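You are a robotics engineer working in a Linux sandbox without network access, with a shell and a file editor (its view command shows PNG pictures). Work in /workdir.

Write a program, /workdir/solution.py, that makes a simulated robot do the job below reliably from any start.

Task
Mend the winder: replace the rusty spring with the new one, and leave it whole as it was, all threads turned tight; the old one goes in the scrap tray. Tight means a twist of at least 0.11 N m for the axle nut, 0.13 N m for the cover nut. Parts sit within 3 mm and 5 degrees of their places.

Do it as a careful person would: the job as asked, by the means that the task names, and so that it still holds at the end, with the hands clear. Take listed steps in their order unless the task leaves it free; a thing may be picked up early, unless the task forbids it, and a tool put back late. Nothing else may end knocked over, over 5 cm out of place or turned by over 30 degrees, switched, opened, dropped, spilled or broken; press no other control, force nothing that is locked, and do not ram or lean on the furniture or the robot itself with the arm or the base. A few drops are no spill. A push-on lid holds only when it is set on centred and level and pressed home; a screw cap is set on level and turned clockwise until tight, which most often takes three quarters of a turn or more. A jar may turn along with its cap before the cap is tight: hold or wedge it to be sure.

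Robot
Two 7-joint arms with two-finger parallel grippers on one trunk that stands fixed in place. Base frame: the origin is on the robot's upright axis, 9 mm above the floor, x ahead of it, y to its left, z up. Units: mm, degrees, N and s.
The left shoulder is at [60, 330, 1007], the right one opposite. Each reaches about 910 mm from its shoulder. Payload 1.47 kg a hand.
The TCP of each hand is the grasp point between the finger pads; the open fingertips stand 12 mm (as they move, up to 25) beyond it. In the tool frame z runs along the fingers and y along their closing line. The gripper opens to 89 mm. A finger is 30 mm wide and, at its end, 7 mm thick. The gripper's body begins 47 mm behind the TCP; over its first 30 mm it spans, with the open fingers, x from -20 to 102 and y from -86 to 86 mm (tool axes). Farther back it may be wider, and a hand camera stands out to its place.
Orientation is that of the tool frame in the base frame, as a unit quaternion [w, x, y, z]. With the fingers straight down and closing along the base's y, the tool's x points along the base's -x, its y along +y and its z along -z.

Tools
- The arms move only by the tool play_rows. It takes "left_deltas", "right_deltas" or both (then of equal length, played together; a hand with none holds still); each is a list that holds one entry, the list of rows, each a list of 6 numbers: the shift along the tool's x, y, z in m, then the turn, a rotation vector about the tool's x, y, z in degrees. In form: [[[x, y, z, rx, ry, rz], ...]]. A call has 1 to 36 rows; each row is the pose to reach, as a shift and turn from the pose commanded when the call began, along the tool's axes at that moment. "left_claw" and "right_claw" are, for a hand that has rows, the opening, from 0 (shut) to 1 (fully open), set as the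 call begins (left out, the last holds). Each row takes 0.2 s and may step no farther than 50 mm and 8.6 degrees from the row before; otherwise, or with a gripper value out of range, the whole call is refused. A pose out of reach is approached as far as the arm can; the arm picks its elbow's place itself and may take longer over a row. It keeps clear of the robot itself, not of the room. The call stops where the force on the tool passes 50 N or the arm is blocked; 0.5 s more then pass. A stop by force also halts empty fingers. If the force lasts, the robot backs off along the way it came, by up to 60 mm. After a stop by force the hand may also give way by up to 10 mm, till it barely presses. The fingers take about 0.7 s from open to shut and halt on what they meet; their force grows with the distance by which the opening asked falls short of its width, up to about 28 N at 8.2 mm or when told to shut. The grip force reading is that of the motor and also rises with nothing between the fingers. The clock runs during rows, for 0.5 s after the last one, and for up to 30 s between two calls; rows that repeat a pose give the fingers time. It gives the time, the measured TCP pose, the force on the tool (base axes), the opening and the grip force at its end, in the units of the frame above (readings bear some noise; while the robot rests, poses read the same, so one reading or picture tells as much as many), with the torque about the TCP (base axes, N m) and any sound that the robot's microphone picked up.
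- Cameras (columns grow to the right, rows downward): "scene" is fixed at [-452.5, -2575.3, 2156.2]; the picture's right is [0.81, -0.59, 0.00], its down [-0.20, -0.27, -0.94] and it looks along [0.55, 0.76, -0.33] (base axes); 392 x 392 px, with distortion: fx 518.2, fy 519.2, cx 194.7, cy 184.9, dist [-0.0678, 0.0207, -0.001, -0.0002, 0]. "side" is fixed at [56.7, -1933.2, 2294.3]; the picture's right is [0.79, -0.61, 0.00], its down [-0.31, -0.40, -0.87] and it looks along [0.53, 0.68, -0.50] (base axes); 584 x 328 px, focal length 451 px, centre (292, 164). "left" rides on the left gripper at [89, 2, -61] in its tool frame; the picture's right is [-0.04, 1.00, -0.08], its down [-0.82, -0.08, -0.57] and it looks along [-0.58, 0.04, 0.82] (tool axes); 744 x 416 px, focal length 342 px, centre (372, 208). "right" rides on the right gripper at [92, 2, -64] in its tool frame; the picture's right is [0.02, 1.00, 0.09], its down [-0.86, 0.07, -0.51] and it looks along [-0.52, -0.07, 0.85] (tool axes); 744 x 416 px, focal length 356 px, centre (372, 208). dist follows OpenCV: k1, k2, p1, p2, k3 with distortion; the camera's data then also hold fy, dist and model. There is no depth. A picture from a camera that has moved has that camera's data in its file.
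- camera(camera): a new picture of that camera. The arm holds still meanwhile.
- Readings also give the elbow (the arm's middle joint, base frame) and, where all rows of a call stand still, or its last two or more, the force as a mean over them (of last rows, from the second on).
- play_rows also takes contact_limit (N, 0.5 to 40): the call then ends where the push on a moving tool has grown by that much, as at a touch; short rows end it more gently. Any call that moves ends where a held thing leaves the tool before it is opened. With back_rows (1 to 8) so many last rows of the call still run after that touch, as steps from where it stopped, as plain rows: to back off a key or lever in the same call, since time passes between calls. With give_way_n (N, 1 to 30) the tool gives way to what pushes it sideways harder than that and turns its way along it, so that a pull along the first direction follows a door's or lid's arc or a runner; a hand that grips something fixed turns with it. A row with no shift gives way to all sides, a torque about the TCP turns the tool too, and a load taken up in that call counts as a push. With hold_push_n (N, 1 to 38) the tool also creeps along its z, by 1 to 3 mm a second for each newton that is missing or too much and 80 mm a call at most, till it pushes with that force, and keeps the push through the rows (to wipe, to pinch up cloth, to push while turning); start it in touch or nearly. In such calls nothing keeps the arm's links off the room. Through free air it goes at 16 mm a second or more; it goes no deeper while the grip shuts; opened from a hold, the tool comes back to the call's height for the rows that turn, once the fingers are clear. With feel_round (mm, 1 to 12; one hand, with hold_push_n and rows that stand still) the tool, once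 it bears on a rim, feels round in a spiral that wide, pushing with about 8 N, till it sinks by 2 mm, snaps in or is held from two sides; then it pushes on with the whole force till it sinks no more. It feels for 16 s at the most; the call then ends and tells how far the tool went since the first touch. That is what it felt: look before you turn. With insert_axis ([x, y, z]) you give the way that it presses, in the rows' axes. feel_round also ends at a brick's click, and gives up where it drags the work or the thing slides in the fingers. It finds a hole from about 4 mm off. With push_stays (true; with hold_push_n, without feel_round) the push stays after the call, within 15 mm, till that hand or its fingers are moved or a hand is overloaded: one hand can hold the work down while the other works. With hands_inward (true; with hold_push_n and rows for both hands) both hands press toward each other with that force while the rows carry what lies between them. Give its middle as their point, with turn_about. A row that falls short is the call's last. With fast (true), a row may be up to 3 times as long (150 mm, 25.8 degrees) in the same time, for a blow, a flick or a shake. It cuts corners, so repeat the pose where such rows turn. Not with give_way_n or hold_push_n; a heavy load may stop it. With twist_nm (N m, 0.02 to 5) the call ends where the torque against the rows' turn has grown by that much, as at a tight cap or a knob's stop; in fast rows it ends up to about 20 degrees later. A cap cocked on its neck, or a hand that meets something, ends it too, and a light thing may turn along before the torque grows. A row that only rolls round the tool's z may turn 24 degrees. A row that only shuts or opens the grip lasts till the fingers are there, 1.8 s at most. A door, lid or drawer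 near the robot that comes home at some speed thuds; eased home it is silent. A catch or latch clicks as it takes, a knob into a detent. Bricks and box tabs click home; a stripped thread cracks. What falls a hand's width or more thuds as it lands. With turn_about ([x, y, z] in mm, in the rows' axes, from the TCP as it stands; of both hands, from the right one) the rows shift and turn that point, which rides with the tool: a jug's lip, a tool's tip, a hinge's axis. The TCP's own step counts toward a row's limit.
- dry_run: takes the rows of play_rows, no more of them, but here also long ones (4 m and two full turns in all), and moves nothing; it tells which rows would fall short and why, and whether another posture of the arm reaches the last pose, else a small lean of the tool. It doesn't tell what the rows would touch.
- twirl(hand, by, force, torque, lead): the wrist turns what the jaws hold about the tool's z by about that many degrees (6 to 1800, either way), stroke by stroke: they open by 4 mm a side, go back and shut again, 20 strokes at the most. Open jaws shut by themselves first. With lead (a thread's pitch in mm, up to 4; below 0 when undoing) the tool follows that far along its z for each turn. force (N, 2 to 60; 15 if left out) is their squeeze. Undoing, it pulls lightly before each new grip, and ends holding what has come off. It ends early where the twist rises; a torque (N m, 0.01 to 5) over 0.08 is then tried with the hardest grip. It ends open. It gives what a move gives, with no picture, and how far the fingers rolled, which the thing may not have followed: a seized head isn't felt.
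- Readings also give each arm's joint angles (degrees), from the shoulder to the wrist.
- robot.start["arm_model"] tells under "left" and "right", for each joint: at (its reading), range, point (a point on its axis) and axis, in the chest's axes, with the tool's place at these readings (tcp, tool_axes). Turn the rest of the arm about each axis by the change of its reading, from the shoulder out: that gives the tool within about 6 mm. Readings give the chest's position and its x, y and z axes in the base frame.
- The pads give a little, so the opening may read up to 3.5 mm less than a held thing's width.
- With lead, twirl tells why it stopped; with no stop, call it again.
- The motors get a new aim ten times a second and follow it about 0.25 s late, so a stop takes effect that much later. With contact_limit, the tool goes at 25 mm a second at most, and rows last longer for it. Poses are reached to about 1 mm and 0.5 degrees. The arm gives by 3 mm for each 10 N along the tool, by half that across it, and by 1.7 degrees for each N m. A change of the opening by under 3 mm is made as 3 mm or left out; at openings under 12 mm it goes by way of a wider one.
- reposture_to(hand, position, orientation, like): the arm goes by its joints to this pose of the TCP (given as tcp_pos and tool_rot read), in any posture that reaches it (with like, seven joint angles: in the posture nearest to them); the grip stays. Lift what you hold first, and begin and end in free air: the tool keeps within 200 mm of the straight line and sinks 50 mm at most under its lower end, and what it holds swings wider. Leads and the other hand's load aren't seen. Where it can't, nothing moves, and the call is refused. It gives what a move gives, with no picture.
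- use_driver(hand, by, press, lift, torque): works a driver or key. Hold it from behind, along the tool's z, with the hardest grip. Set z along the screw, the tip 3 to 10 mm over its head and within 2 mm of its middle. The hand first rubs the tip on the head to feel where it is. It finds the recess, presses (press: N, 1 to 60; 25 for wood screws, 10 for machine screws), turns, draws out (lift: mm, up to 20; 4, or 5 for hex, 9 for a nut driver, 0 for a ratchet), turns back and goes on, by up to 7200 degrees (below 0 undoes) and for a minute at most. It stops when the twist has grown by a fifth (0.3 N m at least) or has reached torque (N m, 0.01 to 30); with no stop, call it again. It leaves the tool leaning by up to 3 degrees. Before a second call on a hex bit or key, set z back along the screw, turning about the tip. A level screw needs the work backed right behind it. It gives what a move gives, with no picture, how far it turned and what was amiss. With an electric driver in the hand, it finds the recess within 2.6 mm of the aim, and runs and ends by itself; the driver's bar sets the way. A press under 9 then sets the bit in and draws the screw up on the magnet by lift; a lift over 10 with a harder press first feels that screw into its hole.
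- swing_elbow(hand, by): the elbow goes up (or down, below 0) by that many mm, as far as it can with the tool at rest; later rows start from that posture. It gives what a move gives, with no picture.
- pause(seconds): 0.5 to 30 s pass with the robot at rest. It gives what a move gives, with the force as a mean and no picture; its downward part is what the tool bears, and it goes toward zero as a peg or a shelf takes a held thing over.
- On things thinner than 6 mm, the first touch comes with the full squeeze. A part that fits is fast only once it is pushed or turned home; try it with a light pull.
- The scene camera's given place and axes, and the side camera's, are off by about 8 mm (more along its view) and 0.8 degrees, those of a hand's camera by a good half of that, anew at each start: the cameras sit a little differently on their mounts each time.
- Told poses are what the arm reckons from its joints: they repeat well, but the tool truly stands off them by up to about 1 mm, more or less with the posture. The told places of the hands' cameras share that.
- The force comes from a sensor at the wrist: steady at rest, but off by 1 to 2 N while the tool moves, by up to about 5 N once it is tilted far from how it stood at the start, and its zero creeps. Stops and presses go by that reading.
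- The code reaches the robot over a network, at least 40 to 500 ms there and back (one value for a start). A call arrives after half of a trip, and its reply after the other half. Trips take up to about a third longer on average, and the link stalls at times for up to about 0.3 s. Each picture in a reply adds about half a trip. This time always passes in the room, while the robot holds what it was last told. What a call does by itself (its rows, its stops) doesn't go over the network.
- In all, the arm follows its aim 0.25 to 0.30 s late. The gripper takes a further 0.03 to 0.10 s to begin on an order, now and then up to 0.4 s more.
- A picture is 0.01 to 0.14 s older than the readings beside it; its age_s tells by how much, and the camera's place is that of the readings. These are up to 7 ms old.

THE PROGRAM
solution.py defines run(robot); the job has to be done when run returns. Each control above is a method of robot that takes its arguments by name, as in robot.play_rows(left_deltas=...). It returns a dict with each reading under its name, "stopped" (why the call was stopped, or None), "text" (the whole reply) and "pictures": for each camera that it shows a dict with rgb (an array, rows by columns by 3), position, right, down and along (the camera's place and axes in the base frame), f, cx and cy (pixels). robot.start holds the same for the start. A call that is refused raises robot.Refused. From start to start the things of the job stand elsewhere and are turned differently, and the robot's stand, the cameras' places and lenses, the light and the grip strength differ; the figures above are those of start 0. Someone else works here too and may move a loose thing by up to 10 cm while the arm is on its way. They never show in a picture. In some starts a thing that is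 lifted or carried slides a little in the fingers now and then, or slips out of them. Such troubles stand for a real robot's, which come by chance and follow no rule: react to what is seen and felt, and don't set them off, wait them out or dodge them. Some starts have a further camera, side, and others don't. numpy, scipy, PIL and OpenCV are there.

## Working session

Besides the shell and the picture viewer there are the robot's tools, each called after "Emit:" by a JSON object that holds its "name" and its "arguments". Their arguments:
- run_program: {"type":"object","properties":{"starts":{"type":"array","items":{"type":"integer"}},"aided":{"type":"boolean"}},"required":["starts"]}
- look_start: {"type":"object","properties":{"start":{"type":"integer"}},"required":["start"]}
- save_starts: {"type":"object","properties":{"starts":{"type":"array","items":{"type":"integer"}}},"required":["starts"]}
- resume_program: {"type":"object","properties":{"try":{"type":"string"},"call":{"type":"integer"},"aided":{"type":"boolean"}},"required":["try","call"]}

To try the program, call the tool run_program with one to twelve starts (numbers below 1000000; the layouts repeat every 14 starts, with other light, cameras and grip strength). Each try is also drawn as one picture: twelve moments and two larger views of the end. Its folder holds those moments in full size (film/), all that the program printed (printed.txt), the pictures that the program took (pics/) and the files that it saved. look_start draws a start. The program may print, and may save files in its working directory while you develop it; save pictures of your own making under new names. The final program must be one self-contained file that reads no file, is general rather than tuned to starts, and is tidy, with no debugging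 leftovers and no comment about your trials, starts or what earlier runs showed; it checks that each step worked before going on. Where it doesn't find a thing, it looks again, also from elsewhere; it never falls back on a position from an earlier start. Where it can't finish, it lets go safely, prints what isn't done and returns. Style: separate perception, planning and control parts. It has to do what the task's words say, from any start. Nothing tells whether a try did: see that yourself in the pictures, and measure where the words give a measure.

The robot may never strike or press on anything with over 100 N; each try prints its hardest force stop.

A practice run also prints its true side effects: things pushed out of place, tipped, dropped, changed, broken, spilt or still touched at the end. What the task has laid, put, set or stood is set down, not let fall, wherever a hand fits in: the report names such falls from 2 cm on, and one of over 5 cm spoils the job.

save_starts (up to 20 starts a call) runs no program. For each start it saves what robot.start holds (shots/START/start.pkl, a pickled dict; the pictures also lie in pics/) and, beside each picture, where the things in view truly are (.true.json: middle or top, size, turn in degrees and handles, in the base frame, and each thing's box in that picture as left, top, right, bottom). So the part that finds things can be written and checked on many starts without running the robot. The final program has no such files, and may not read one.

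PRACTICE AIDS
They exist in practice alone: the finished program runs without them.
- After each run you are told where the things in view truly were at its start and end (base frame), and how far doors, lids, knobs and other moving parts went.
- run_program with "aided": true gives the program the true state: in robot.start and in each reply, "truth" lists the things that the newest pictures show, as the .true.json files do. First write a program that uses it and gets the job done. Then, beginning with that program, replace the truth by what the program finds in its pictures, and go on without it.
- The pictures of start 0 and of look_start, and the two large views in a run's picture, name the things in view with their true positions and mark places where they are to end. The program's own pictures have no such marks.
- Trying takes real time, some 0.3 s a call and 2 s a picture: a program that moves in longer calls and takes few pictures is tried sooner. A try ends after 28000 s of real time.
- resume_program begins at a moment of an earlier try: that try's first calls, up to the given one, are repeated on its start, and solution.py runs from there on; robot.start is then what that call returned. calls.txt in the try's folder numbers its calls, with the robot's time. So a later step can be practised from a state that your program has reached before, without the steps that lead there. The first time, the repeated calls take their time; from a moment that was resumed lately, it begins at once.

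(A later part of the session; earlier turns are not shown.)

```bash
cd /workdir && cat src/e_plan.py src/f_arm.py
```

```text
# ======================================================================================
# Planning
# ======================================================================================

TILTS = (0, 15, 20, 25, 30, 35, 40, 45)
FINGER_ROOM = 4.5  # between an open finger and the part
STROKE_ROOM = 7.5  # how far the fingers open to go back round a nut
HAND_BODY = ((-22, 115), (-86, 86), (-120, -47))


def tool_axes(yaw, tilt):
    """Fingers down with the camera toward yaw, their tips leaning that way by tilt."""
    return rotation(UP * yaw) @ rotation((0, -tilt, 0)) @ np.diag([1.0, -1.0, -1.0])


def grasp(kind, foot, yaw, tilt):
    """The tool's pose for gripping an upright part; a tilted finger holds it by its low corner."""
    sin, cos = math.sin(math.radians(tilt)), math.cos(math.radians(tilt))
    behind = min(15 * cos, 3 * cos / max(sin, 1e-6))
    corner = Pose.level(foot, yaw) @ (-behind, 0, kind.tips - sin)
    axes = tool_axes(yaw, tilt)
    return Pose(corner - axes @ (-15, 0, fingertip(kind.width)), axes)


def grasp_askew(kind, pose, yaw, tilt):
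    """The same grip on a part that may lean."""
    return Pose(pose.p, tipping(pose.axis)) @ grasp(kind, (0, 0, 0), yaw, tilt)


class Reach:
    """Where an arm can put its tool."""
    ARM, HAND, WRIST_OFFSET = 640.0, 246.8, 76.0

    def __init__(self, shoulder):
        self.shoulder = shoulder

    def bearing(self, point):
        return heading(point - self.shoulder)

    def spare(self, tool):
        """How much of the arm's length is left at this pose; below 0 it is out of reach."""
        x, y, z = (tool @ (0, 0, -self.HAND) - self.shoulder) @ tool.R
        return self.ARM - math.hypot(z, math.hypot(x, y) - self.WRIST_OFFSET)

    def has(self, tool, lift=0.0):
        return self.spare(tool) > 0 and self.spare(tool.raised(lift)) > 0

    def least_tilt(self, kind, foot, yaw, lift=60.0):
        """The least tilt at which a part can be gripped there and lifted, or None."""
        return next((tilt for tilt in TILTS if self.has(grasp(kind, foot, yaw, tilt), lift)), None)

    def covers(self, kind, feet, tilt):
        """Which of these points of one level are in easy reach for a part held with that tilt."""
        ahead = [(self.shoulder[0] + distance, self.shoulder[1], feet[..., 2].max()) for distance in range(400, 950, 5)]
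        farthest = max(foot for foot in ahead if self.has(grasp(kind, foot, 0, tilt), 60))
        return apart(feet, self.shoulder) < apart(farthest, self.shoulder) - 10

    def station(self, distance, yaw, tilt):
        """A pose just under the shoulder's height; yaw counts toward the robot's middle."""
        yaw = -math.copysign(1, self.shoulder[1]) * yaw
        return Pose(Pose.level(self.shoulder, yaw) @ (distance, 0, -30), tool_axes(yaw, tilt))

    def rest(self):
        return self.station(560, 0, 0)

    def lookouts(self):
        return [self.station(distance, yaw, 22) for distance in (620, 540, 700) for yaw in (18, 40, -5)]

    def viewpoint(self, lens, target, distance, aside=0.0, least_tilt=20):
        """A pose from which the camera, mounted at lens, looks down on the target."""
        for tilt in range(least_tilt, 61, 5):
            axes = tool_axes(self.bearing(target) + aside, tilt)
            tool = Pose(target - axes @ (lens @ (0, -0.08 * distance, distance)), axes)
            if self.has(tool):
                return tool
        return None


@dataclass
class Stroke:
    """How a nut is turned: with this tilt, between these two yaws of the tool."""
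    tilt: float
    low: float
    high: float

    @property
    def middle(self):
        return (self.low + self.high) / 2

    @property
    def angle(self):
        return self.high - self.low


def plan_stroke(reach, kind, foot):
    """The most upright grip that leaves room for a useful stroke, or None."""
    if reach.has(grasp(kind, foot, 0, 0), 30):
        return Stroke(0, -150, 150)
    bearing = reach.bearing(foot)
    for wanted, tilt in itertools.product((55, 40, 25), TILTS[1:]):
        for half in range(70, wanted - 1, -5):
            if all(reach.has(grasp(kind, foot, bearing + yaw, tilt), 20) for yaw in (-half, 0, half)):
                return Stroke(tilt, bearing - half, bearing + half)
    return None


def clearance(tool, gap, obstacles, floor):
    """The room round the open hand: to the nearest obstacle point, or below 0 where it dips under the floor."""
    boxes = np.array([*finger_boxes(gap), HAND_BODY])
    lowest = min((tool @ list(itertools.product(*box)))[:, 2].min() for box in boxes)
    if lowest < floor - 0.5:
        return lowest - floor
    local = (tool.inverse() @ obstacles)[:, None]
    return np.maximum(boxes[..., 0] - local, local - boxes[..., 1]).max(2).min()


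@dataclass
class Grip:
    cost: float
    yaw: float
    tilt: float


def plan_grip(reach, obstacles, floor, kind, pose, liked_yaw, least_tilt):
    """The best way to grip a loose part: upright, with room for the fingers and near a yaw. Or None."""
    grips = []
    outward = rotation(UP * reach.bearing(pose.p))[:, 0]
    for turn, tilt in itertools.product(range(-180, 180, 10), TILTS):
        yaw = wrapped(liked_yaw + turn)
        tool = grasp_askew(kind, pose, yaw, tilt)
        if (tilt >= least_tilt and abs(tool.yaw) < 150 and tool.axis[2] < -0.6 and tool.axis @ outward > -0.2
                and reach.has(tool, 60)):
            crowding = max(0.0, 6 - clearance(tool, kind.width + 2 * FINGER_ROOM, obstacles, floor))
            grips.append(Grip((tilt + tool.lean) / 2 + abs(turn) / 10 + crowding ** 2, yaw, tilt))
    return min(grips, key=lambda grip: grip.cost, default=None)


def footprint(kind, yaw):
    """The cells of the board's map that a part and the fingers round it need."""
    steps = np.arange(-42, 43) * BoardMap.CELL
    x, y = np.meshgrid(steps, steps)
    if kind is COVER:
        along, across, _ = np.moveaxis(np.stack([x, y, 0 * x], axis=-1) @ rotation(UP * yaw), -1, 0)
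        return ((abs(along - MIDDLE) < 75 + 12) & (abs(across) < 54 + 12)).astype(np.uint8)
    return (np.hypot(x, y) < max(kind.radius + 12, kind.width / 2 + 24)).astype(np.uint8)


def plan_spot(board, reachable, kind, later, yaw, toward):
    """A free spot for a part among the reachable cells and near a point, or None.

    Room is left for the larger ones among the kinds that are to be laid down later.
    """
    free = board.bare.astype(np.uint8)
    larger = sorted((other for other in later if other.radius > kind.radius + 5), key=lambda other: -other.radius)
    for each in larger + [kind]:
        needed = footprint(each, yaw)
        fits = (cv2.erode(free, needed, borderValue=0) > 0) & reachable
        if not fits.any():
            continue
        distances = apart(board.points, toward if each is kind else board.centre)
        cell = np.unravel_index(np.where(fits, distances, np.inf).argmin(), fits.shape)
        if each is kind:
            return board.points[cell].copy()
        taken = np.zeros_like(free)
        taken[cell] = 1
        free[cv2.dilate(taken, needed[::-1, ::-1]) > 0] = 0
    return None


def carrying(tool, held, foot, yaw=None):
    """The tool's pose, at this yaw, that stands the held part upright on foot.

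    held is the part's pose while the tool is at tool.
    """
    turn = tipping(held.axis).T
    upright = Pose(foot + turn @ (tool.p - held.p), turn @ tool.R)
    return upright if yaw is None else upright.swung(yaw - upright.yaw, foot)


# ======================================================================================
# Control
# ======================================================================================

OPEN = 89.0
TORQUE_MARGINS = (0.08, 0.07, 0.06, 0.05, 0.04, 0.03, 0.02)  # sought beyond tight; less each time the pads slip
WORK_POSTURE = (0.0, 15.0, 0.0, 95.0, 0.0, 68.0, 0.0)


class Mishap(Exception):
    """A step didn't work, and may be tried again."""


class Failure(Exception):
    """The job can't go on."""


class Arm:
    """One arm with its gripper and camera."""

    def __init__(self, robot, hand):
        self.robot, self.hand = robot, hand
        start = robot.start
        self.reach = Reach(np.add(start["chest position"], start["arm_model"][hand]["point"][1]))
        self.read(start)
        self.aim = self.pose
        self.lens = self.pose.inverse() @ camera_pose(start["pictures"][hand])
        self.mount = mount_from_fingers(View(start["pictures"][hand], self.pose, self.gap, np.zeros(6)))
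        self.part = None  # the part in the hand,
        self.hold = None  # and its pose in the tool frame

    def read(self, reply):
        w, x, y, z = reply[f"{self.hand}_tool_rot"]
        self.pose = Pose(reply[f"{self.hand}_tcp_pos"], Rotation.from_quat([x, y, z, w]).as_matrix())
        self.gap = reply[f"{self.hand}_finger_gap"]
        self.force = np.array(reply.get(f"{self.hand}_mean force", reply[f"{self.hand}_wrist_force"]), float)
        self.torque = np.array(reply[f"{self.hand}_torque"], float)

    def look(self):
        picture = self.robot.camera(camera=self.hand)["pictures"][self.hand]
        mount = np.zeros(6) if self.mount is None else self.mount
        return View(picture, camera_pose(picture) @ self.lens.inverse(), self.gap, mount)

    def unfold(self):
        """Goes to rest in the posture that puts the camera on the far side of the hand."""
        goal = self.reach.rest()
        x, y, z, w = Rotation.from_matrix(goal.R).as_quat().tolist()
        self.read(self.robot.reposture_to(hand=self.hand, position=goal.p.tolist(), orientation=[w, x, y, z],
                                          like=list(WORK_POSTURE)))
        self.aim = self.pose

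    def play(self, path, gap=None, **options):
        """Plays a list of poses; tells whether the call was stopped."""
        steps = [self.aim.inverse() @ pose for pose in path]
        options[f"{self.hand}_deltas"] = [[np.r_[step.p / 1000, rotation_vector(step.R)].tolist() for step in steps]]
        if gap is not None:
            options[f"{self.hand}_claw"] = min(1.0, gap / OPEN)
        reply = self.robot.play_rows(**options)
        self.read(reply)
        self.aim = self.pose if reply["stopped"] or "hold_push_n" in options else path[-1]
        return bool(reply["stopped"])

    def move(self, *goals, gap=None):
        """Goes through free air from goal to goal, easing into and out of each leg."""
        path, start = [], self.aim
        for goal in goals:
            turn = goal.yaw - start.yaw  # the long way round if need be, as the wrist has its stop behind
            change = start.toward(goal.swung(-turn, goal.p))
            length, angle = np.linalg.norm(change[:3]), math.hypot(turn, np.linalg.norm(change[3:]))
            count = math.ceil(max(1, length / 30, math.sqrt(length / 4), angle / 10))
            for share in (1 - np.cos(np.linspace(0, math.pi, count + 1)[1:])) / 2:
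                pose = start.nudged(change * share)
                path.append(pose.swung(turn * share, pose.p))
            start = goal
        for first in range(0, len(path), 36):
            if self.play(path[first:first + 36], gap, fast=True):
                self.check_load()
                raise Mishap("a move was stopped")
        error = self.aim.toward(self.pose)
        if np.linalg.norm(error) > 6:
            self.aim = self.pose
            raise Mishap("a move fell short")
        self.aim = self.aim.nudged(0.35 * error)  # takes out a lasting offset, but not the scatter

    def travel(self, goal, clear, gap=None):
        """Goes up, across with the TCP at least at the height clear, and down to the goal."""
        corners = [pose.at_height(clear) for pose in (self.aim, goal) if pose.p[2] < clear - 1]
        self.move(*corners, goal, gap=gap)

    def grip(self, gap):
        self.play([self.aim] * 3, gap)

    def slide(self, point, limit=3.0, gentle=0.0):
        """Goes straight to a point, the last gentle mm slowly; tells whether it met something."""
        way = point - self.aim.p
        path, length = [], np.linalg.norm(way)
        left = length
        while left > 0.01:
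            left -= min(left, 1.2) if left < gentle + 1.2 else min(5.0, left - gentle)
            path.append(self.aim.shifted(way * (1 - left / length)))
        met = any(self.play(path[first:first + 36], contact_limit=limit) for first in range(0, len(path), 36))
        self.check_load()
        return met

    def press(self, feel=0):
        """Presses the held part down lightly, and feels round so many mm for its hole."""
        spiral = {"feel_round": feel} if feel else {}
        self.play([self.aim] * 5, hold_push_n=5 if feel else 7, insert_axis=(-UP @ self.aim.R).tolist(), **spiral)
        self.check_load()

    def swing(self, axis, angle, rise=0.0, gap=None, pace=25.0, **options):
        """Turns about the vertical through a point, after setting the fingers if a gap is given."""
        count = max(1, math.ceil(abs(angle) / pace))
        shares = np.arange(0 if gap is not None else 1, count + 1) / count
        path = [self.aim.swung(angle * share, axis).raised(rise * share) for share in shares]
        return self.play(path, gap, fast=pace > 8.5, **options)

    def relieve(self, free_force, tolerance=1.2):
        """Gives way sideways till the gripped thing no longer pushes on the hand."""
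        for _ in range(4):
            push = (self.force - free_force) * (1, 1, 0)
            if np.linalg.norm(push) < tolerance:
                break
            self.play([self.aim.shifted(np.clip(0.18 * push, -1.5, 1.5))] * 3)

    def twist(self, axis):
        """The torque on the tool about the vertical through a point."""
        return self.torque[2] + np.cross(self.pose.p - axis, self.force)[2] / 1000

    def holds(self, kind):
        return abs(self.gap - kind.width) < 3.5

    def check_load(self):
        if self.part is not None and not self.holds(self.part.kind):
            part, self.part = self.part, None
            part.pose = self.pose @ self.hold
            raise Mishap(f"the {part.kind.name} slipped out")
```

```bash
cd /workdir && cat src/g_job.py
```

```text
@dataclass(eq=False)
class Part:
    kind: Kind
    seat: tuple  # the place of its foot in the winder's frame
    pose: Pose = None  # where it was last seen or left
    astray: bool = False  # whether it may have fallen or tipped since


class Job:
    """The steps of the repair. Each begins with a look at where its part is, so it can be repeated."""
    TRIES = 6

    def __init__(self, robot):
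        self.robot = robot
        self.arms = [Arm(robot, hand) for hand in ("left", "right")]
        self.main = self.winder = self.level = self.board = self.tray = None
        self.bumps = []  # where a finger has met something
        self.nuts = [Part(COVER_NUT, (*stud, 39)) for stud in STUDS]
        self.cover, self.reel = Part(COVER, (0, 0, 16)), Part(REEL, (0, 0, 16))
        self.old, self.new = Part(RUSTY_SPRING, (0, 0, 4)), Part(NEW_SPRING, (0, 0, 4))
        self.stack = [*self.nuts, self.cover, Part(AXLE_NUT, (0, 0, 42)), self.reel]
        self.parts = [*self.stack, self.old, self.new]

    # ---- the order of the work

    def steps(self):
        return [("find the winder", self.survey, ()),
                *[(f"take off the {part.kind.name}", self.remove, (part,)) for part in [*self.stack, self.old]],
                ("lay the rusty spring in the scrap tray", self.scrap, (self.old,)),
                *[(f"fit the {part.kind.name}", self.install, (part,)) for part in [self.new, *self.stack[::-1]]]]

    def mend(self):
        """Does the job; returns the names of the steps that are not done."""
        steps = self.steps()
        try:
            while steps:
                self.attempt(*steps[0])
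                del steps[0]
        except Failure as failure:
            print(f"Stopping: {failure}.")
        for arm in self.arms:
            self.withdraw(arm)
        return [name for name, _, _ in steps]

    def attempt(self, name, step, parts):
        for _ in range(self.TRIES):
            try:
                return step(*parts)
            except (Mishap, self.robot.Refused) as mishap:
                print(f"While trying to {name}: {mishap}.")
                for arm in self.arms:
                    self.free_hand(arm)
                for part in parts:
                    part.astray = True
        raise Failure(f"could not {name}")

    def free_hand(self, arm):
        """After a mishap: lays down what the hand still carries, or lets go of what stands."""
        for tries_left in (2, 1, 0):
            with contextlib.suppress(Mishap, self.robot.Refused):
                if arm.part is not None and tries_left:
                    self.park(arm)
                elif arm.part is not None:
                    arm.slide(arm.aim.at_height(self.level).p)
                    self.release(arm, arm.pose @ arm.hold)
        arm.part = None
        if self.winder is not None and arm.aim.p[2] < self.clear_height(arm) - 1:
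            arm.grip(arm.gap + 2 * FINGER_ROOM)
            arm.slide(arm.aim.at_height(self.clear_height(arm)).p, limit=10)

    def withdraw(self, arm):
        try:
            self.rest(arm)
        except (Mishap, self.robot.Refused) as mishap:
            print(f"The {arm.hand} arm did not get back to rest: {mishap}.")

    # ---- getting about

    def clear_height(self, arm, goal=None):
        """The TCP's height at which the fingers, and what they hold, pass over all on the way to a goal."""
        hanging, radius = 32.0, 60.0
        if arm.part is not None:
            hanging = arm.aim.p[2] - arm.part.kind.solid(arm.aim @ arm.hold)[:, 2].min()
            radius = max(arm.part.kind.radius, arm.part.kind.width / 2 + 15)
        tall = [(self.winder @ (MIDDLE, 0, 0), 95), (self.cover.pose.p, 35)]
        if goal is not None and all(beside(point, arm.aim.p, goal.p) > radius + size for point, size in tall):
            return self.level + REEL.height + hanging + 6
        return self.level + (WINDER_HEIGHT if self.closed else 53) + hanging + 2

    def rest(self, arm):
        goal = arm.reach.rest()
        if np.linalg.norm(arm.aim.p - goal.p) > 20:
            arm.travel(goal, 0 if self.winder is None else self.clear_height(arm) + 40, OPEN)

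    def go(self, arm, goal, gap=None):
        """Takes an arm to a pose, with the other one out of its way."""
        for other in self.arms:
            if other is not arm:
                self.rest(other)
        arm.travel(goal, 0 if self.winder is None else self.clear_height(arm, goal), gap)

    def view_of(self, point, distance=230, arm=None, **how):
        """A picture from above a point, or None where no arm gets there."""
        nearest = min(self.arms, key=lambda one: apart(point, one.reach.shoulder) - 110 * (one is self.main))
        arm = arm or nearest
        goal = arm.reach.viewpoint(arm.lens, point, distance, **how)
        if goal is None:
            return None
        self.go(arm, goal, OPEN)
        view = arm.look()
        if self.board is not None:
            self.board.update(view)
        return view

    # ---- finding things

    def survey(self):
        """Finds the winder, and learns how the cameras sit and where the board is free."""
        for arm in self.arms:
            arm.unfold()
        for arm in self.arms:
            for goal in arm.reach.lookouts():
                if arm.mount is None:
                    self.go(arm, goal, OPEN)
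                    arm.mount = mount_from_fingers(arm.look())
        cover = self.first_sight_of_cover()
        arm = self.main = min(self.arms, key=lambda one: apart(cover.p, one.reach.shoulder))
        middle = cover @ (MIDDLE, 0, 23)
        views = [self.view_of(middle, 215, arm, aside=aside, least_tilt=tilt)
                 for aside, tilt in ((-45, 10), (45, 10), (10, 30))]
        if None in views:
            raise Failure("the winder is out of reach")
        mount, sighting = mount_from_cover(views, np.zeros(6) if arm.mount is None else arm.mount, cover)
        if sighting.support < 0.6:
            raise Mishap("the views of the winder don't agree")
        arm.mount, self.winder = mount, sighting.pose.raised(-16)
        self.level = self.winder.p[2]
        for part in [*self.stack, self.old]:
            part.pose = self.seat(part)
        self.board = BoardMap(views[-1], self.winder.p.copy())
        for side in (-140, 140):
            view = self.view_of(self.winder.p + (-70, side, 0), 340, arm)
            self.new.pose = self.new.pose or spot(view, NEW_SPRING, self.winder.p, 360)
            self.tray = self.tray or spot_tray(view, self.level)
        self.find_tray()

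    def first_sight_of_cover(self):
        for arm in self.arms:
            for goal in arm.reach.lookouts():
                self.go(arm, goal, OPEN)
                cover = spot_cover(arm.look().without_fingers())
                if cover is not None:
                    return cover
        raise Failure("the winder is nowhere to be seen")

    def search_points(self, last):
        """Where to look for a thing: where it was, round there, and then all over the bench."""
        points = [self.winder.p + (x, y, 0) for y in (-300, -190, -80, 30, 140, 250) for x in (40, -40, -120)]
        if last is None:
            return points
        shifts = ((0, 0, 0), (0, 75, 0), (-60, 0, 0), (0, -75, 0), (60, 0, 0))
        last = last.at_height(min(last.p[2], self.level + 25)).p
        return [last + shift for shift in shifts] + sorted(points, key=lambda point: apart(point, last))

    def seat(self, part):
        return self.winder @ Pose(part.seat)

    def is_seated(self, part):
        """Whether the part is on its pin: a nut on its thread, any other right home."""
        if part.pose is None or any(arm.part is part for arm in self.arms):
            return False
        off = self.seat(part).toward(part.pose)
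        play = 4 + (part.kind.thread.length if part.kind.thread else 0)
        return apart(off, (0, 0)) < 3.5 and -5 < off[2] < play and part.pose.lean < (12 if part.kind.thread else 3)

    @property
    def closed(self):
        return self.is_seated(self.cover)

    def find(self, part):
        """Looks for a part till it is found, and notes where it is."""
        twins = [other.pose.p for other in self.nuts if other is not part and other.kind is part.kind]
        views, yaw = [], (part.pose or self.winder).yaw
        for point in self.search_points(part.pose):
            view = self.view_of(point)
            if view is None:
                continue
            if part.pose is not None and not part.astray:
                pose = spot(view, part.kind, part.pose.p, 8, twins)
                part.astray = pose is None
                if pose is not None:
                    part.pose = pose.at_height(part.pose.p[2])
                    return
            for other in sorted(views, key=lambda one: apart(one.camera.p, view.camera.p))[:2]:
                pose = search([other, view], part.kind, Pose.level((*point[:2], self.level), yaw), twins)
                if pose is not None:
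                    self.note(part, pose, view)
                    return
            views.append(view)
        raise Failure(f"the {part.kind.name} is nowhere to be seen")

    def note(self, part, pose, view):
        """Notes a part's new pose; one whose middle is as low as it can be stands level."""
        if part is not self.cover and apart(pose.p, self.seat(part).p) < 25:
            with contextlib.suppress(Mishap):
                self.check_winder(view.without(part.kind.solid(pose)))
        seat, half = self.seat(part), UP * part.kind.height / 2
        upright = Pose.level(pose @ half - half, pose.yaw)
        z = seat.p[2] if apart(upright.p, seat.p) < 3.5 else self.level
        part.pose, part.astray = upright.at_height(z) if abs(upright.p[2] - z) < 2.2 else pose, False

    def find_tray(self):
        for point in self.search_points(self.tray):
            view = self.view_of(point, 260)
            tray = None if view is None else spot_tray(view, self.level)
            if tray is not None:
                self.tray = tray
                return view
        raise Failure("the scrap tray is nowhere to be seen")

    def check_winder(self, view):
        """Measures the winder anew, as it has some play between its chocks."""
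        if not self.closed and self.is_seated(self.reel):
            view = view.without(REEL.solid(self.seat(self.reel)))
        pose = measure_winder(view, self.winder.at_height(self.level), self.closed)
        if pose is None:
            raise Mishap("the winder is not where it was")
        seated = [part for part in self.parts if self.is_seated(part)]
        self.winder = pose
        for part in seated:
            part.pose = self.seat(part)

    def check_hold(self, arm):
        """Sees how the part lies in the hand; returns the view, with the part masked out."""
        kind = arm.part.kind
        view = arm.look()
        held = measure_held(view, kind, view.tool @ arm.hold)
        if held is None:
            raise Mishap(f"the {kind.name} is not as it was gripped")
        arm.hold = view.tool.inverse() @ held
        return view.without(kind.solid(held))

    # ---- picking up and laying down

    def straddle(self, arm, part, yaw, tilt):
        """Brings the open fingers round a part, with a last look from just above it."""
        kind = part.kind
        above = max(kind.height - kind.tips + 20, self.level + 48 - part.pose.p[2] - kind.tips)
        hover = grasp_askew(kind, part.pose, yaw, tilt).raised(above + 0.5 * min(part.pose.lean, 30))
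        self.go(arm, hover, kind.width + 2 * FINGER_ROOM)
        view = arm.look()
        if self.is_seated(part):
            self.check_winder(view)
        else:
            pose = measure(view, kind, part.pose)
            if pose is None:
                raise Mishap(f"the {kind.name} is no longer where it was")
            part.pose = pose
        goal = grasp_askew(kind, part.pose, yaw, tilt)
        closing = goal.R[:, 1]
        arm.move(goal.shifted((UP - closing * closing[2]) * (kind.height - kind.tips + 12)))
        arm.slide(goal.p, gentle=2)
        if arm.pose.p[2] > goal.p[2] + 4:
            self.bumps += [arm.pose @ (0, side * (arm.gap / 2 + 4), fingertip(arm.gap)) for side in (1, -1)]
            raise Mishap(f"a finger met something beside the {kind.name}")

    def close_on(self, arm, part):
        """Grips a part without dragging at it; returns the force that the free hand read."""
        arm.grip(None)
        free_force = arm.force
        arm.grip(part.kind.width - 15)
        if not arm.holds(part.kind):
            raise Mishap(f"the fingers missed the {part.kind.name}")
        arm.relieve(free_force)
        return free_force

    def take(self, arm, part):
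        """Notes that the part is in the hand; the fingers have centred it between them."""
        hold = arm.pose.inverse() @ part.pose
        arm.part, arm.hold = part, Pose(hold.p * (1, 0, 1), hold.R)

    def pick(self, arm, part, yaw, tilt):
        self.straddle(arm, part, yaw, tilt)
        free_force = self.close_on(arm, part)
        self.take(arm, part)
        gripped_at = arm.aim.p
        on_pin = apart(part.pose.p, self.seat(part).p) < 10
        lift = max(10, on_pin * (self.seat(part).p[2] + part.kind.entry + 3 - part.pose.p[2]))
        for _ in range(3):
            stuck = arm.slide(gripped_at + UP * lift)
            if not stuck or arm.force[2] < free_force[2] - 3.5:
                break
        if stuck:
            arm.slide(gripped_at, limit=8)
            arm.part = None
            raise Mishap(f"the {part.kind.name} did not come up")
        self.bumps = []
        if part.pose.p[2] == self.level and part is not self.cover:
            self.board.mark(part.pose.p, part.kind.radius + 10, True)
        if part.pose.lean > 1:
            arm.move(arm.aim.at_height(max(self.clear_height(arm), arm.aim.p[2])))
            arm.move(self.carry_pose(arm, (arm.aim @ arm.hold).p))

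    @property
    def square_yaw(self):
        """The tool's yaw that closes the fingers along the winder's length."""
        return wrapped(self.winder.yaw + 90, 180)

    def best_grip(self, arm, part, least_tilt=0):
        obstacles = np.vstack([self.winder @ HOUSING_BULK, self.tray @ TRAY_RIM, *self.bumps]
                              + [other.pose @ other.kind.outline[:, :3] for other in self.parts
                                 if other is not part and other.pose is not None])
        liked = self.square_yaw + (part.pose.yaw - self.winder.yaw if part is self.cover else 0)
        floor = self.level - BOARD_THICKNESS * (part.pose.p[2] < self.level - 5)
        return plan_grip(arm.reach, obstacles, floor, part.kind, part.pose, liked, least_tilt)

    def pick_loose(self, part, arms, least_tilt=0):
        """Picks a loose part up with whichever of the arms takes it best; returns that arm."""
        grips = {arm: self.best_grip(arm, part, least_tilt) for arm in arms}
        able = [arm for arm in arms if grips[arm] is not None]
        if not able:
            raise Failure(f"the {part.kind.name} is out of reach")
        arm = min(able, key=lambda one: grips[one].cost + 12 * (one is not self.main))
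        self.pick(arm, part, grips[arm].yaw, grips[arm].tilt)
        return arm

    def fetch(self, arm, part, tilt):
        """Gets a loose part into a hand with this tilt, by way of a free spot if need be."""
        grip = self.best_grip(arm, part, tilt)
        if grip is None or grip.tilt != tilt or grip.cost > tilt + 40 or part.pose.lean > 1:
            self.park(self.pick_loose(part, self.arms))
            self.find(part)
        self.pick_loose(part, [arm], tilt)

    def carry_pose(self, arm, foot, yaw=None):
        return carrying(arm.aim, arm.aim @ arm.hold, foot, yaw)

    def lay_down(self, arm, foot, yaw):
        """Stands the held part on a point and lets go once it is borne."""
        goal = self.carry_pose(arm, foot, yaw)
        self.go(arm, goal.at_height(self.clear_height(arm, goal)))
        touched = arm.slide(goal.raised(-5).p, limit=2.5, gentle=9)
        if not touched or arm.pose.p[2] > goal.p[2] + 9:
            self.board.mark(foot, arm.part.kind.width / 2, False)
            raise Mishap(f"the {arm.part.kind.name} found no footing")
        held = arm.pose @ arm.hold
        self.release(arm, Pose.level(held.p, held.yaw).at_height(foot[2]))

    def release(self, arm, pose):
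        part, arm.part = arm.part, None
        part.pose = pose
        arm.grip(part.kind.width + 2 * FINGER_ROOM)
        arm.move(arm.aim.at_height(self.clear_height(arm)))

    def park(self, arm):
        """Lays the held part on a free spot, from which the main arm can take it upright."""
        part = arm.part
        later = [other.kind for other in [*self.stack, self.old] if other is not part and self.is_seated(other)]
        toward = self.tray.p if part is self.old else arm.aim.p
        possible = arm.reach.covers(part.kind, self.board.points, arm.aim.lean if arm.aim.lean > 8 else 0)
        for reachable in (possible & self.main.reach.covers(part.kind, self.board.points, 0), possible):
            foot = plan_spot(self.board, reachable, part.kind, later, (arm.aim @ arm.hold).yaw, toward)
            if foot is not None:
                self.lay_down(arm, foot, arm.reach.bearing(foot) if arm.aim.lean > 8 else arm.aim.yaw)
                self.board.mark(foot, part.kind.width / 2, False)
                return
        raise Mishap(f"there is no room for the {part.kind.name}")

    # ---- taking apart

    def remove(self, part):
        self.find(part)
        if not self.is_seated(part):
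            if (part.pose.p[2] == self.level and apart(part.pose.p, self.tray.p) > 60
                    and apart(part.pose.p, self.winder @ (MIDDLE, 0, 0)) > 95):
                return
            arm = self.pick_loose(part, self.arms)
        elif part.kind.thread:
            arm = self.unscrew(part)
        else:
            arm = self.main
            self.pick(arm, part, self.square_yaw, self.seat_tilt(part))
        self.park(arm)

    def stroke(self, nut):
        stroke = plan_stroke(self.main.reach, nut.kind, self.seat(nut).p)
        if stroke is None:
            raise Failure(f"the {nut.kind.name} is out of reach")
        return stroke

    def seat_tilt(self, part):
        """The tilt with which the main arm holds a part at its seat."""
        if part.kind.thread:
            return self.stroke(part).tilt
        tilt = self.main.reach.least_tilt(part.kind, self.seat(part).p, self.square_yaw)
        if tilt is None:
            raise Failure("the winder is out of reach")
        return tilt

    def unscrew(self, nut):
        """Turns a nut off its thread, stroke by stroke, and lifts it clear."""
        arm, kind, thread, stroke = self.main, nut.kind, nut.kind.thread, self.stroke(nut)
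        self.straddle(arm, nut, stroke.middle, stroke.tilt)
        axis, lead = nut.pose.p, thread.pitch * stroke.angle / 360
        arm.swing(axis, -stroke.angle / 2)
        for count in range(1, math.ceil((thread.turns + 3) * 360 / stroke.angle)):
            arm.swing(axis, stroke.angle, lead, gap=0)
            if not arm.holds(kind):
                break
            arm.swing(axis, -stroke.angle, -lead, gap=kind.width + STROKE_ROOM)
            if count * stroke.angle / 360 > thread.turns + 0.3 and self.draw_off(arm, nut, axis):
                arm.swing(axis, stroke.middle - arm.aim.yaw, pace=12)
                return arm
        arm.swing(axis, stroke.middle - arm.aim.yaw, gap=kind.width + STROKE_ROOM)
        raise Mishap(f"the {kind.name} does not come off")

    def draw_off(self, arm, nut, axis):
        """Lifts an undone nut with a light pull while turning on; gives it back if it still holds."""
        start, length = arm.aim, nut.kind.thread.length
        arm.move(start.raised(length))
        free_force = self.close_on(arm, nut)
        nut.pose = self.seat(nut).raised(length)
        self.take(arm, nut)
        for angle, rise in ((20, 0.5), (10, 1.2), (10, 1.8), (10, 3)):
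            arm.swing(axis, angle, rise, pace=8)
            if arm.force[2] < free_force[2] - 1.6:
                arm.part = None
                arm.move(arm.aim.at_height(start.p[2] + length))
                arm.swing(axis, start.yaw - arm.aim.yaw, -length, gap=nut.kind.width + STROKE_ROOM)
                return False
        return True

    # ---- the old spring

    def scrap(self, spring):
        """Lays the rusty spring in the tray, and sees that it lies there."""
        self.find_tray()
        self.find(spring)
        if apart(spring.pose.p, self.tray.p) > 28 or spring.pose.lean > 5:
            arm = min(self.arms, key=lambda one: apart(self.tray.p, one.reach.shoulder))
            tilt = arm.reach.least_tilt(spring.kind, self.tray.p, self.tray_yaw(arm))
            if tilt is None:
                raise Failure("the scrap tray is out of reach")
            self.fetch(arm, spring, tilt)
            self.go(arm, self.carry_pose(arm, self.tray.p + UP * 36, self.tray_yaw(arm)))
            tray = spot_tray(self.check_hold(arm), self.tray.p[2])
            if tray is None or apart(tray.p, self.tray.p) > 15:
                raise Mishap("the tray is no longer where it was")
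            self.tray = tray
            self.lay_down(arm, tray @ (0, 0, TRAY_FLOOR), self.tray_yaw(arm))
            if spot(self.find_tray(), spring.kind, self.tray @ (0, 0, TRAY_FLOOR), 28) is None:
                raise Mishap("the rusty spring is not to be seen in the tray")

    def tray_yaw(self, arm):
        bearing = arm.reach.bearing(self.tray.p)
        return bearing + wrapped(self.tray.yaw - bearing, 90)

    # ---- building up

    def install(self, part):
        self.find(part)
        if not self.is_seated(part):
            self.fetch(self.main, part, self.seat_tilt(part))
            self.put_on(part)
        elif part.kind.thread:
            stroke = self.stroke(part)
            self.straddle(self.main, part, stroke.middle, stroke.tilt)
            self.screw(part, 0)
        self.check_home(part)

    def check_home(self, part):
        seat = self.seat(part)
        aside = math.copysign(110, (self.winder @ (MIDDLE, 0, 0))[1] - seat.p[1])
        view = self.view_of(seat.p + (-20, aside, 0), 220, self.main) or self.view_of(self.winder.p, 260, self.main)
        self.check_winder(view)
        rise = measure_rise(view, part.kind, self.seat(part))
        if rise is None or rise > 2.5:
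            raise Mishap(f"the {part.kind.name} is not home")

    def over_seat(self, arm, height):
        """The tool's pose that holds its part so high over that part's seat."""
        part, seat = arm.part, self.seat(arm.part)
        if part is self.cover:
            return seat.raised(height) @ arm.hold.inverse()
        yaw = self.stroke(part).middle if part.kind.thread else self.square_yaw
        return self.carry_pose(arm, seat.p + UP * height, yaw)

    def put_on(self, part):
        """Lowers the held part over its pin: a nut to the start of its thread, others right home."""
        arm, kind = self.main, part.kind
        self.go(arm, self.over_seat(arm, max(kind.entry + 10, 57 - part.seat[2])))
        view = self.check_hold(arm)
        if part is not self.cover:
            self.check_winder(view)
        for height in (5, 3):
            arm.move(self.over_seat(arm, kind.entry + height))
        bottom = self.over_seat(arm, kind.thread.length if kind.thread else 0).p[2]
        for feel in (4, 4, 5) if kind.thread else (0, 3, 4, 5):
            if kind.thread or self.lower(arm, bottom) > 2.5:
                arm.press(feel)
            if arm.pose.p[2] < bottom + (1.5 if kind.thread else 2.5):
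                break
        else:
            raise Mishap(f"the {kind.name} does not go on")
        if kind.thread:
            part.pose, arm.part = self.seat(part), None
            self.screw(part, kind.thread.turns - 0.5)
        else:
            self.release(arm, self.seat(part))

    @staticmethod
    def lower(arm, bottom):
        """Goes down till the held part is borne; returns how far the tool then is above the height bottom."""
        arm.slide(arm.aim.at_height(bottom - 3).p, gentle=6)
        return arm.pose.p[2] - bottom

    def screw(self, nut, free_turns):
        """Turns a nut, which the fingers are round, down and tight; briskly for the first free_turns."""
        arm, kind, thread, stroke = self.main, nut.kind, nut.kind.thread, self.stroke(nut)
        axis, loose = self.seat(nut).p, kind.width + STROKE_ROOM
        arm.grip(loose)
        arm.move(grasp(kind, axis, stroke.middle, stroke.tilt))
        turned, tight, margins = 0.0, False, list(TORQUE_MARGINS)
        while not tight and margins and turned < (thread.turns + 3) * 360:
            brisk = turned + stroke.angle < free_turns * 360
            angle = stroke.angle if brisk else min(stroke.angle, 240)
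            lead = thread.pitch * angle / 360
            start = grasp(kind, axis + UP * lead, stroke.high, stroke.tilt)
            arm.swing(axis, stroke.high - arm.aim.yaw, start.p[2] - arm.aim.p[2], gap=loose)
            free_twist = arm.twist(axis)
            stopped = arm.swing(axis, -angle, -lead, gap=0, pace=22 if brisk else 7, twist_nm=0.1)
            turned += stroke.high - arm.aim.yaw + 10 * stopped
            if not arm.holds(kind):
                break
            if stopped or arm.twist(axis) - free_twist > 0.1:
                twist = self.tighten(arm, nut, stroke, thread.tight + margins[0])
                tight = twist >= thread.tight + margins[0]
                margins = margins[1:] if twist > 0.08 else margins
        arm.grip(loose)
        arm.swing(axis, stroke.middle - arm.aim.yaw)
        if not tight:
            raise Mishap(f"the {kind.name} does not come tight")

    def tighten(self, arm, nut, stroke, torque):
        """Takes a fresh grip and turns on in small steps, up to a torque; returns the most that the nut bore."""
        axis = self.seat(nut).p
        arm.grip(nut.kind.width + STROKE_ROOM)
        arm.swing(axis, stroke.middle + 20 - arm.aim.yaw)
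        arm.move(grasp(nut.kind, axis, stroke.middle + 20, stroke.tilt))
        arm.grip(None)
        free_twist, most = arm.twist(axis), 0.0
        free_force = self.close_on(arm, nut)
        for count in range(12):
            arm.play([arm.aim.swung(-3, axis)] * 3)
            twist = arm.twist(axis) - free_twist
            most = max(most, twist)
            if most >= torque or twist < most - 0.06 or (count >= 3 and most < 0.04):
                break
            arm.relieve(free_force, 3)
        return most


def run(robot):
    left_undone = Job(robot).mend()
    if left_undone:
        print("Not done: " + "; ".join(left_undone) + ".")
    else:
        print("The winder is mended and the rusty spring is in the scrap tray.")
```

```bash
cd /workdir && cat dev/build.sh && ls dev && cat dev/harness*.py | head -150 && cat dev/off.py && cat dev/rs.py && cat dev/lg.py && cat dev/ed.py; ls runs | tail -30; nproc
```

```text
cd /workdir
if [ "$1" = final ]; then cat src/*.py > solution.py; else cat src/*.py dev/harness.py $1 > solution.py; fi
python -c "import ast;ast.parse(open('solution.py').read())"; wc -l solution.py
build.sh
core0.py
e1.py
e2.py
e3.py
e4.py
e5.py
e6.py
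ed.py
harness.py
kin.py
learn_finger.py
lg.py
lib.py
lint.py
off.py
rs.py
show.py
sv.py
t_kin.py
t_kin2.py
truths.py


# ---------------- dev harness (not part of the final program) ----------------
import pickle as _pk, sys as _sys, traceback as _tb, time as _time
_log=open('log.txt','w'); _S=dict(n=0,pic=0,t=0,truth=None,job=None)
np.set_printoptions(precision=1,suppress=True,linewidth=220)
_print=print
def _L(*a): _print(*a,file=_log,flush=True)
def print(*a): _print('[t%.0f c%d]'%(_S['t'],_S['n']),*a); _L('!!',*a)
def _who():
    f=_sys._getframe(2); names=[]
    while f:
        if f.f_code.co_name not in ('run','mend','attempt','play','<genexpr>','<listcomp>','_run','w','travel','_look','call'): names.append(f.f_code.co_name)
        if f.f_code.co_name=='run': break
        f=f.f_back
    return '<'.join(names[:3])
class _Robot:
    def __init__(s,r): s.r=r; s.start=r.start; s.Refused=r.Refused
    def __getattr__(s,name):
        def call(**k):
            _S['n']+=1
            try: r=getattr(s.r,name)(**k)
            except Exception as e: _L(_S['n'],name,'EXC',e); raise
            if name=='camera': _S['truth']=r.get('truth'); _S['picture']=r['pictures'][k['camera']]; return r
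            h=k.get('hand') or ('left' if 'left_deltas' in k else 'right'); _S['t']=r['t']
            w,x,y,z=r[h+'_tool_rot']; P=Pose(r[h+'_tcp_pos'],Rotation.from_quat([x,y,z,w]).as_matrix())
            ex=' | '.join(l for l in r['text'].split('\n') if l and not l.startswith(('right_','chest','left_','t:','stopped in','left joints','right joints','head pan','stops so far')))
            _L(_S['n'],'t%.0f'%r['t'],h[0].upper(),_who(),P.p,'y%.1f l%.1f'%(P.yaw,P.lean),'g%.1f'%r[h+'_finger_gap'],'F',np.array(r.get(h+'_mean force',r[h+'_wrist_force'])),'Tz%.2f'%r[h+'_torque'][2],
               'J',[round(v) for v in r[h+'_joint angles']],('STOP '+r['stopped'].replace('stopped in row','').replace('(left hand)','').replace('(right hand)','')[:70]) if r['stopped'] else '',ex[:230])
            return r
        return call
_NAMES={'reel':'strap reel','cover':'winder cover'}
def _true(name,near):
    best=None
    for t in _S['truth'] or []:
        if t['name']==_NAMES.get(name,name):
            T=Pose.level([*t['centre'][:2],t['centre'][2]-t['size'][2]/2 ],t['yaw'])
            if name in('cover','winder housing'): T=T@Pose((-22,0,0))
            if best is None or apart(T.p,near)<apart(best[0].p,near): best=(T,t['tilt'])
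    return best
def _err(tag,name,pose,near=None):
    t=_true(name,pose.p if pose is not None else near if near is not None else (0,0))
    _L('   =',tag,name,None if pose is None else '%s y%.1f l%.1f'%(pose.p,pose.yaw,pose.lean),'' if t is None else ('true %s y%.0f tilt %s'%(t[0].p,t[0].yaw,t[1])+('' if pose is None else ' ERR %s'%(pose.p-t[0].p))))
_look0=Arm.look
def _look(s):
    v=_look0(s); _S['pic']+=1; p=dict(_S['picture']); p['jpg']=cv2.imencode('.jpg',p.pop('rgb'),[cv2.IMWRITE_JPEG_QUALITY,97,cv2.IMWRITE_JPEG_SAMPLING_FACTOR,cv2.IMWRITE_JPEG_SAMPLING_FACTOR_444])[1]
    j=_S['job']; who=_who()
    _pk.dump(dict(pic=p,tool=(v.tool.p,v.tool.R),gap=v.gap,mount=s.mount,truth=_S['truth'],who=who,step=_S.get('step'),hand=s.hand,call=_S['n'],part=s.part and s.part.kind.name,hold=s.hold and (s.hold.p,s.hold.R),winder=j.winder and (j.winder.p,j.winder.R)),open('v%03d.pkl'%_S['pic'],'wb'))
    hs=[t for t in _S['truth'] or [] if t['name']=='winder housing']
    _L(_S['n'],'PIC v%03d'%_S['pic'],who,*[('housing',t['centre'],t['yaw'],t['tilt']) for t in hs]); return v
Arm.look=_look
def _wrap(name,rep):
    f=globals()[name]
    def w(*a,**k):
        r=f(*a,**k); rep(r,*a); return r
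    globals()[name]=w
_wrap('spot',lambda r,v,k,near,span,*a:_err('spot%d z%.0f'%(span,near[2]),k.name,r,near))
_wrap('search',lambda r,v,k,near,*a:_err('search',k.name,r,near.p))
_wrap('plan_grip',lambda r,reach,*a:_L('   grip',reach.shoulder[1]>0 and 'L' or 'R',r and '%.0f y%.0f t%.0f'%(r.cost,r.yaw,r.tilt)))
_wrap('measure',lambda r,v,k,g,*a:_err('measure',k.name,r,g.p))
_wrap('measure_held',lambda r,v,k,e:(_err('held',k.name,r,e.p),_err('  expected',k.name,e)))
_wrap('measure_winder',lambda r,*a:_err('winder','winder housing',r))
_wrap('spot_tray',lambda r,*a:_err('tray','scrap tray',r))
_wrap('mount_from_fingers',lambda r,*a:_L('   mount',None if r is None else r.round(2).tolist()))
_wrap('mount_from_cover',lambda r,*a:(_L('   mount',r[0].round(2).tolist(),'support %.2f'%r[1].support),_err('calib','cover',r[1].pose)))
_wrap('measure_rise',lambda r,v,k,seat:_err('rise %s'%(r and round(r,1)),k.name,seat.raised(r or 0)))
_wrap('plan_spot',lambda r,*a:_L('   spot',a[2].name,r))
_RESUME=None
_d=lambda P:None if P is None else (P.p.tolist(),P.R.tolist())
_u=lambda d:None if d is None else Pose(d[0],np.array(d[1]))
def _state(j):
    if j.winder is None: return None
    return dict(k=_S['k'],n=_S['n'],main=j.main.hand,winder=_d(j.winder),level=j.level,tray=_d(j.tray),parts=[_d(p.pose) for p in j.stack+[j.old,j.new]],
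        centre=j.board.centre.tolist(),bare=np.packbits(j.board.bare).tobytes(),arms=[dict(shoulder=a.reach.shoulder.tolist(),aim=_d(a.aim),lens=_d(a.lens),mount=a.mount.tolist(),gap=a.gap) for a in j.arms])
def _restore(j,d):
    _S['n']=d['n']; j.main=[a for a in j.arms if a.hand==d['main']][0]; j.winder=_u(d['winder']); j.level=d['level']; j.tray=_u(d['tray'])
    for p,q in zip(j.stack+[j.old,j.new],d['parts']): p.pose=_u(q)
    b=j.board=BoardMap.__new__(BoardMap); b.centre=np.array(d['centre']); st=np.arange(-round(b.SPAN/b.CELL),round(b.SPAN/b.CELL)+1)*b.CELL; x,y=np.meshgrid(st,st); b.points=np.stack([x,y,0*x],-1)+b.centre
    b.bare=np.unpackbits(np.frombuffer(d['bare'],np.uint8))[:x.size].reshape(x.shape)>0
_init0=Arm.__init__
def _init(a,robot,hand):
    if not _RESUME: return _init0(a,robot,hand)
    d=_RESUME['arms'][hand=='right']; a.robot,a.hand=robot,hand; a.reach=Reach(np.array(d['shoulder'])); a.aim=a.pose=_u(d['aim']); a.lens=_u(d['lens']); a.mount=np.array(d['mount']); a.gap=d['gap']; a.part=a.hold=None; a.force=a.torque=np.zeros(3)
Arm.__init__=_init
_att0=Job.attempt
def _att(s,name,*a):
    _S['k']=_S.get('k',-1)+1
    if _RESUME:
        if _S['k']<_RESUME['k']: return
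        if _S['k']>=_RESUME['k']+_RESUME['count']: return
        if _S['k']==_RESUME['k']: _restore(s,_RESUME)
    _pk.dump(_state(s),open('state%02d.pkl'%_S['k'],'wb'))
    _S['job']=s; _S['step']=name; _L('##',_S['k'],name,'call',_S['n'],'t',_S['t'],'cpu %.0f'%_time.process_time()); return _att0(s,name,*a)
Job.attempt=_att
_run=run
def run(robot):
    try: _run(_Robot(robot))
    except Exception: _L(_tb.format_exc()); _print(_tb.format_exc()[-600:])
import sys,glob,pickle,os
os.chdir('/workdir')
for f in sorted(glob.glob('src/*.py')): exec(compile(open(f).read(),f,'exec'))
def quat_R(q): return Rotation.from_quat([q[1],q[2],q[3],q[0]]).as_matrix()
def start_view(s,h,mount=np.zeros(6)):
    st=pickle.load(open(f'shots/{s}/start.pkl','rb'))
    return View(st['pictures'][h],Pose(st[h+'_tcp_pos'],quat_R(st[h+'_tool_rot'])),st[h+'_finger_gap'],mount)
def old_view(f,gap=88.8,mount=np.zeros(6)):
    d=pickle.load(open(f,'rb')); s=int(f.split('start')[1].split('/')[0]); v0=start_view(s,'left')
    tool=camera_pose(d['pic'])@(v0.told.inverse()@v0.tool)
    v=View(d['pic'],tool,gap,mount); v.truth=d['truth']; v.rgb=d['pic']['rgb']; return v
def tr(v,name): return [t for t in v.truth if t['name']==name]
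def tpose(t): return Pose.level([*t['centre'][:2],t['foot_top_z'][0]],t['yaw'])
def draw(v,items,scale=3,pad=25,gamma=True):
    P=np.vstack([v.project(p@o[:,:3]) for o,p in items]); H,W=v.image.shape[:2]
    x0,y0=np.clip(P.min(0)-pad,0,[W-10,H-10]).astype(int); x1,y1=np.clip(P.max(0)+pad,[x0+10,y0+10],[W,H]).astype(int)
    im=np.clip(v.image[y0:y1,x0:x1,::-1],0,255).astype(np.uint8)
    if scale<0: scale=-scale/max(im.shape[:2])
    im=cv2.resize(np.ascontiguousarray(im),None,fx=scale,fy=scale,interpolation=cv2.INTER_CUBIC)
    for o,p in items:
        m=EdgeMatch(v,o,p,2); ok=np.zeros(len(o),bool); ok[m.found]=abs(m.misfit(v,o,p))<.9
        for q,a,b in zip(v.project(p@o[:,:3]),m.visible,ok):
            if a: cv2.circle(im,tuple(((q-[x0,y0]+.5)*scale).astype(int)),1,(0,200,0) if b else (0,0,255),-1)
    return np.ascontiguousarray(im[::-1,::-1])
def montage(ims,cols,out='view/a.png'):
    H=max(i.shape[0] for i in ims);W=max(i.shape[1] for i in ims)
    ims=[cv2.copyMakeBorder(i,0,H-i.shape[0],0,W-i.shape[1],cv2.BORDER_CONSTANT) for i in ims]
    while len(ims)%cols: ims.append(np.zeros_like(ims[0]))
    cv2.imwrite(out,np.vstack([np.hstack(ims[i:i+cols]) for i in range(0,len(ims),cols)]))
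np.set_printoptions(precision=2,suppress=True,linewidth=200)
def load(f):
    d=pickle.load(open(f,'rb')); p=dict(d['pic']); p['rgb']=cv2.imdecode(p['jpg'],1)
    v=View(p,Pose(*d['tool']),d['gap'],np.zeros(6) if d['mount'] is None else d['mount']); v.truth=d['truth']; v.rgb=p['rgb']; v.d=d; v.name=f[5:-4]; return v
def geo(views,T,fn,k0,sp,psp=[2,2,2,0,0,0],reaches=(5,3,2,2)):
    k0=np.array(k0,float)
    x,s,vis=fit_edges(lambda x:[(v,fn(*(k0+x[6:])),T.nudged(x[:6])) for v in views],[*psp,*sp],reaches)
    return x[:6],k0+x[6:],s,vis,[(fn(*(k0+x[6:])),T.nudged(x[:6]))]
def RG(r,z,n,sh=0,ft=0,c=(0,0)):
    o=ring(n,z,sh,ft); o[:,:2]=o[:,:2]*r/n+c; return o
def RQ(a,b,z,sh,A=75,B=54,c=5):
    o=rectangle(A,B,z,sh,0,c); o[:,0]*=a/A; o[:,1]*=b/B; return o
# usage: rs.py run_start k [count] -> builds solution.py that resumes at step k
import sys,pickle,os,zlib,base64
r=sys.argv[1].replace('_','_start'); d=pickle.load(open(f'/workdir/runs/{r}/state{int(sys.argv[2]):02d}.pkl','rb')); d['count']=int(sys.argv[3]) if len(sys.argv)>3 else 99
extra=open(sys.argv[4]).read() if len(sys.argv)>4 else ''
open('/tmp/rs.py','w').write('import zlib,base64\n_RESUME=_pk.loads(zlib.decompress(base64.b64decode(%r)))\n'%base64.b64encode(zlib.compress(pickle.dumps(d)))+extra)
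os.system('sh /workdir/dev/build.sh /tmp/rs.py'); print('try',r,'call',d['n'])
# usage: lg.py run_start from to [width]
import sys,re
r=sys.argv[1].replace('_','_start'); a,b=int(sys.argv[2]),int(sys.argv[3]); w=int(sys.argv[4]) if len(sys.argv)>4 else 170; n=0
for l in open(f'/workdir/runs/{r}/log.txt'):
    m=re.match(r'(\d+) ',l)
    if m: n=int(m.group(1))
    if a<=n<=b:
        l=re.sub(r' J \[[^\]]*\]','',l.rstrip()); l=re.sub(r' +',' ',l).replace('[ ','[').replace(' ]',']').replace("('housing', ",'(h ').replace(': the force on the tool changed by as much as','force')
        print(l[:w])
def ed(f,*pairs):
    f='/workdir/'+f; s=open(f).read()
    for a,b in zip(pairs[::2],pairs[1::2]):
        assert s.count(a)==1,(f,s.count(a),a[:70]); s=s.replace(a,b)
    open(f,'w').write(s)
def edf(f,name,new):
    """replace a whole def (method or function)"""
    import re
    f='/workdir/'+f; s=open(f).read(); m=re.search(r'^( *)def %s\('%name,s,re.M); assert m,name
    ind=len(m.group(1)); rest=s[m.end():]; e=re.search(r'\n\n+(?= {0,%d}\S)|\n*\Z'%ind,rest)
    new=new.strip('\n')
    s=s[:m.start()]+new+rest[e.start():] if new else s[:m.start()]+rest[e.end():]
    open(f,'w').write(s)
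007_start9
008_start0
008_start13
008_start3
008_start9
010_start3
011_start0
011_start13
011_start3
011_start8
012_start0
012_start13
012_start3
012_start8
013_start0
013_start13
013_start3
013_start8
014_start1
014_start10
014_start11
014_start12
014_start14
014_start17
014_start2
014_start4
014_start5
014_start6
014_start7
014_start9
2
```

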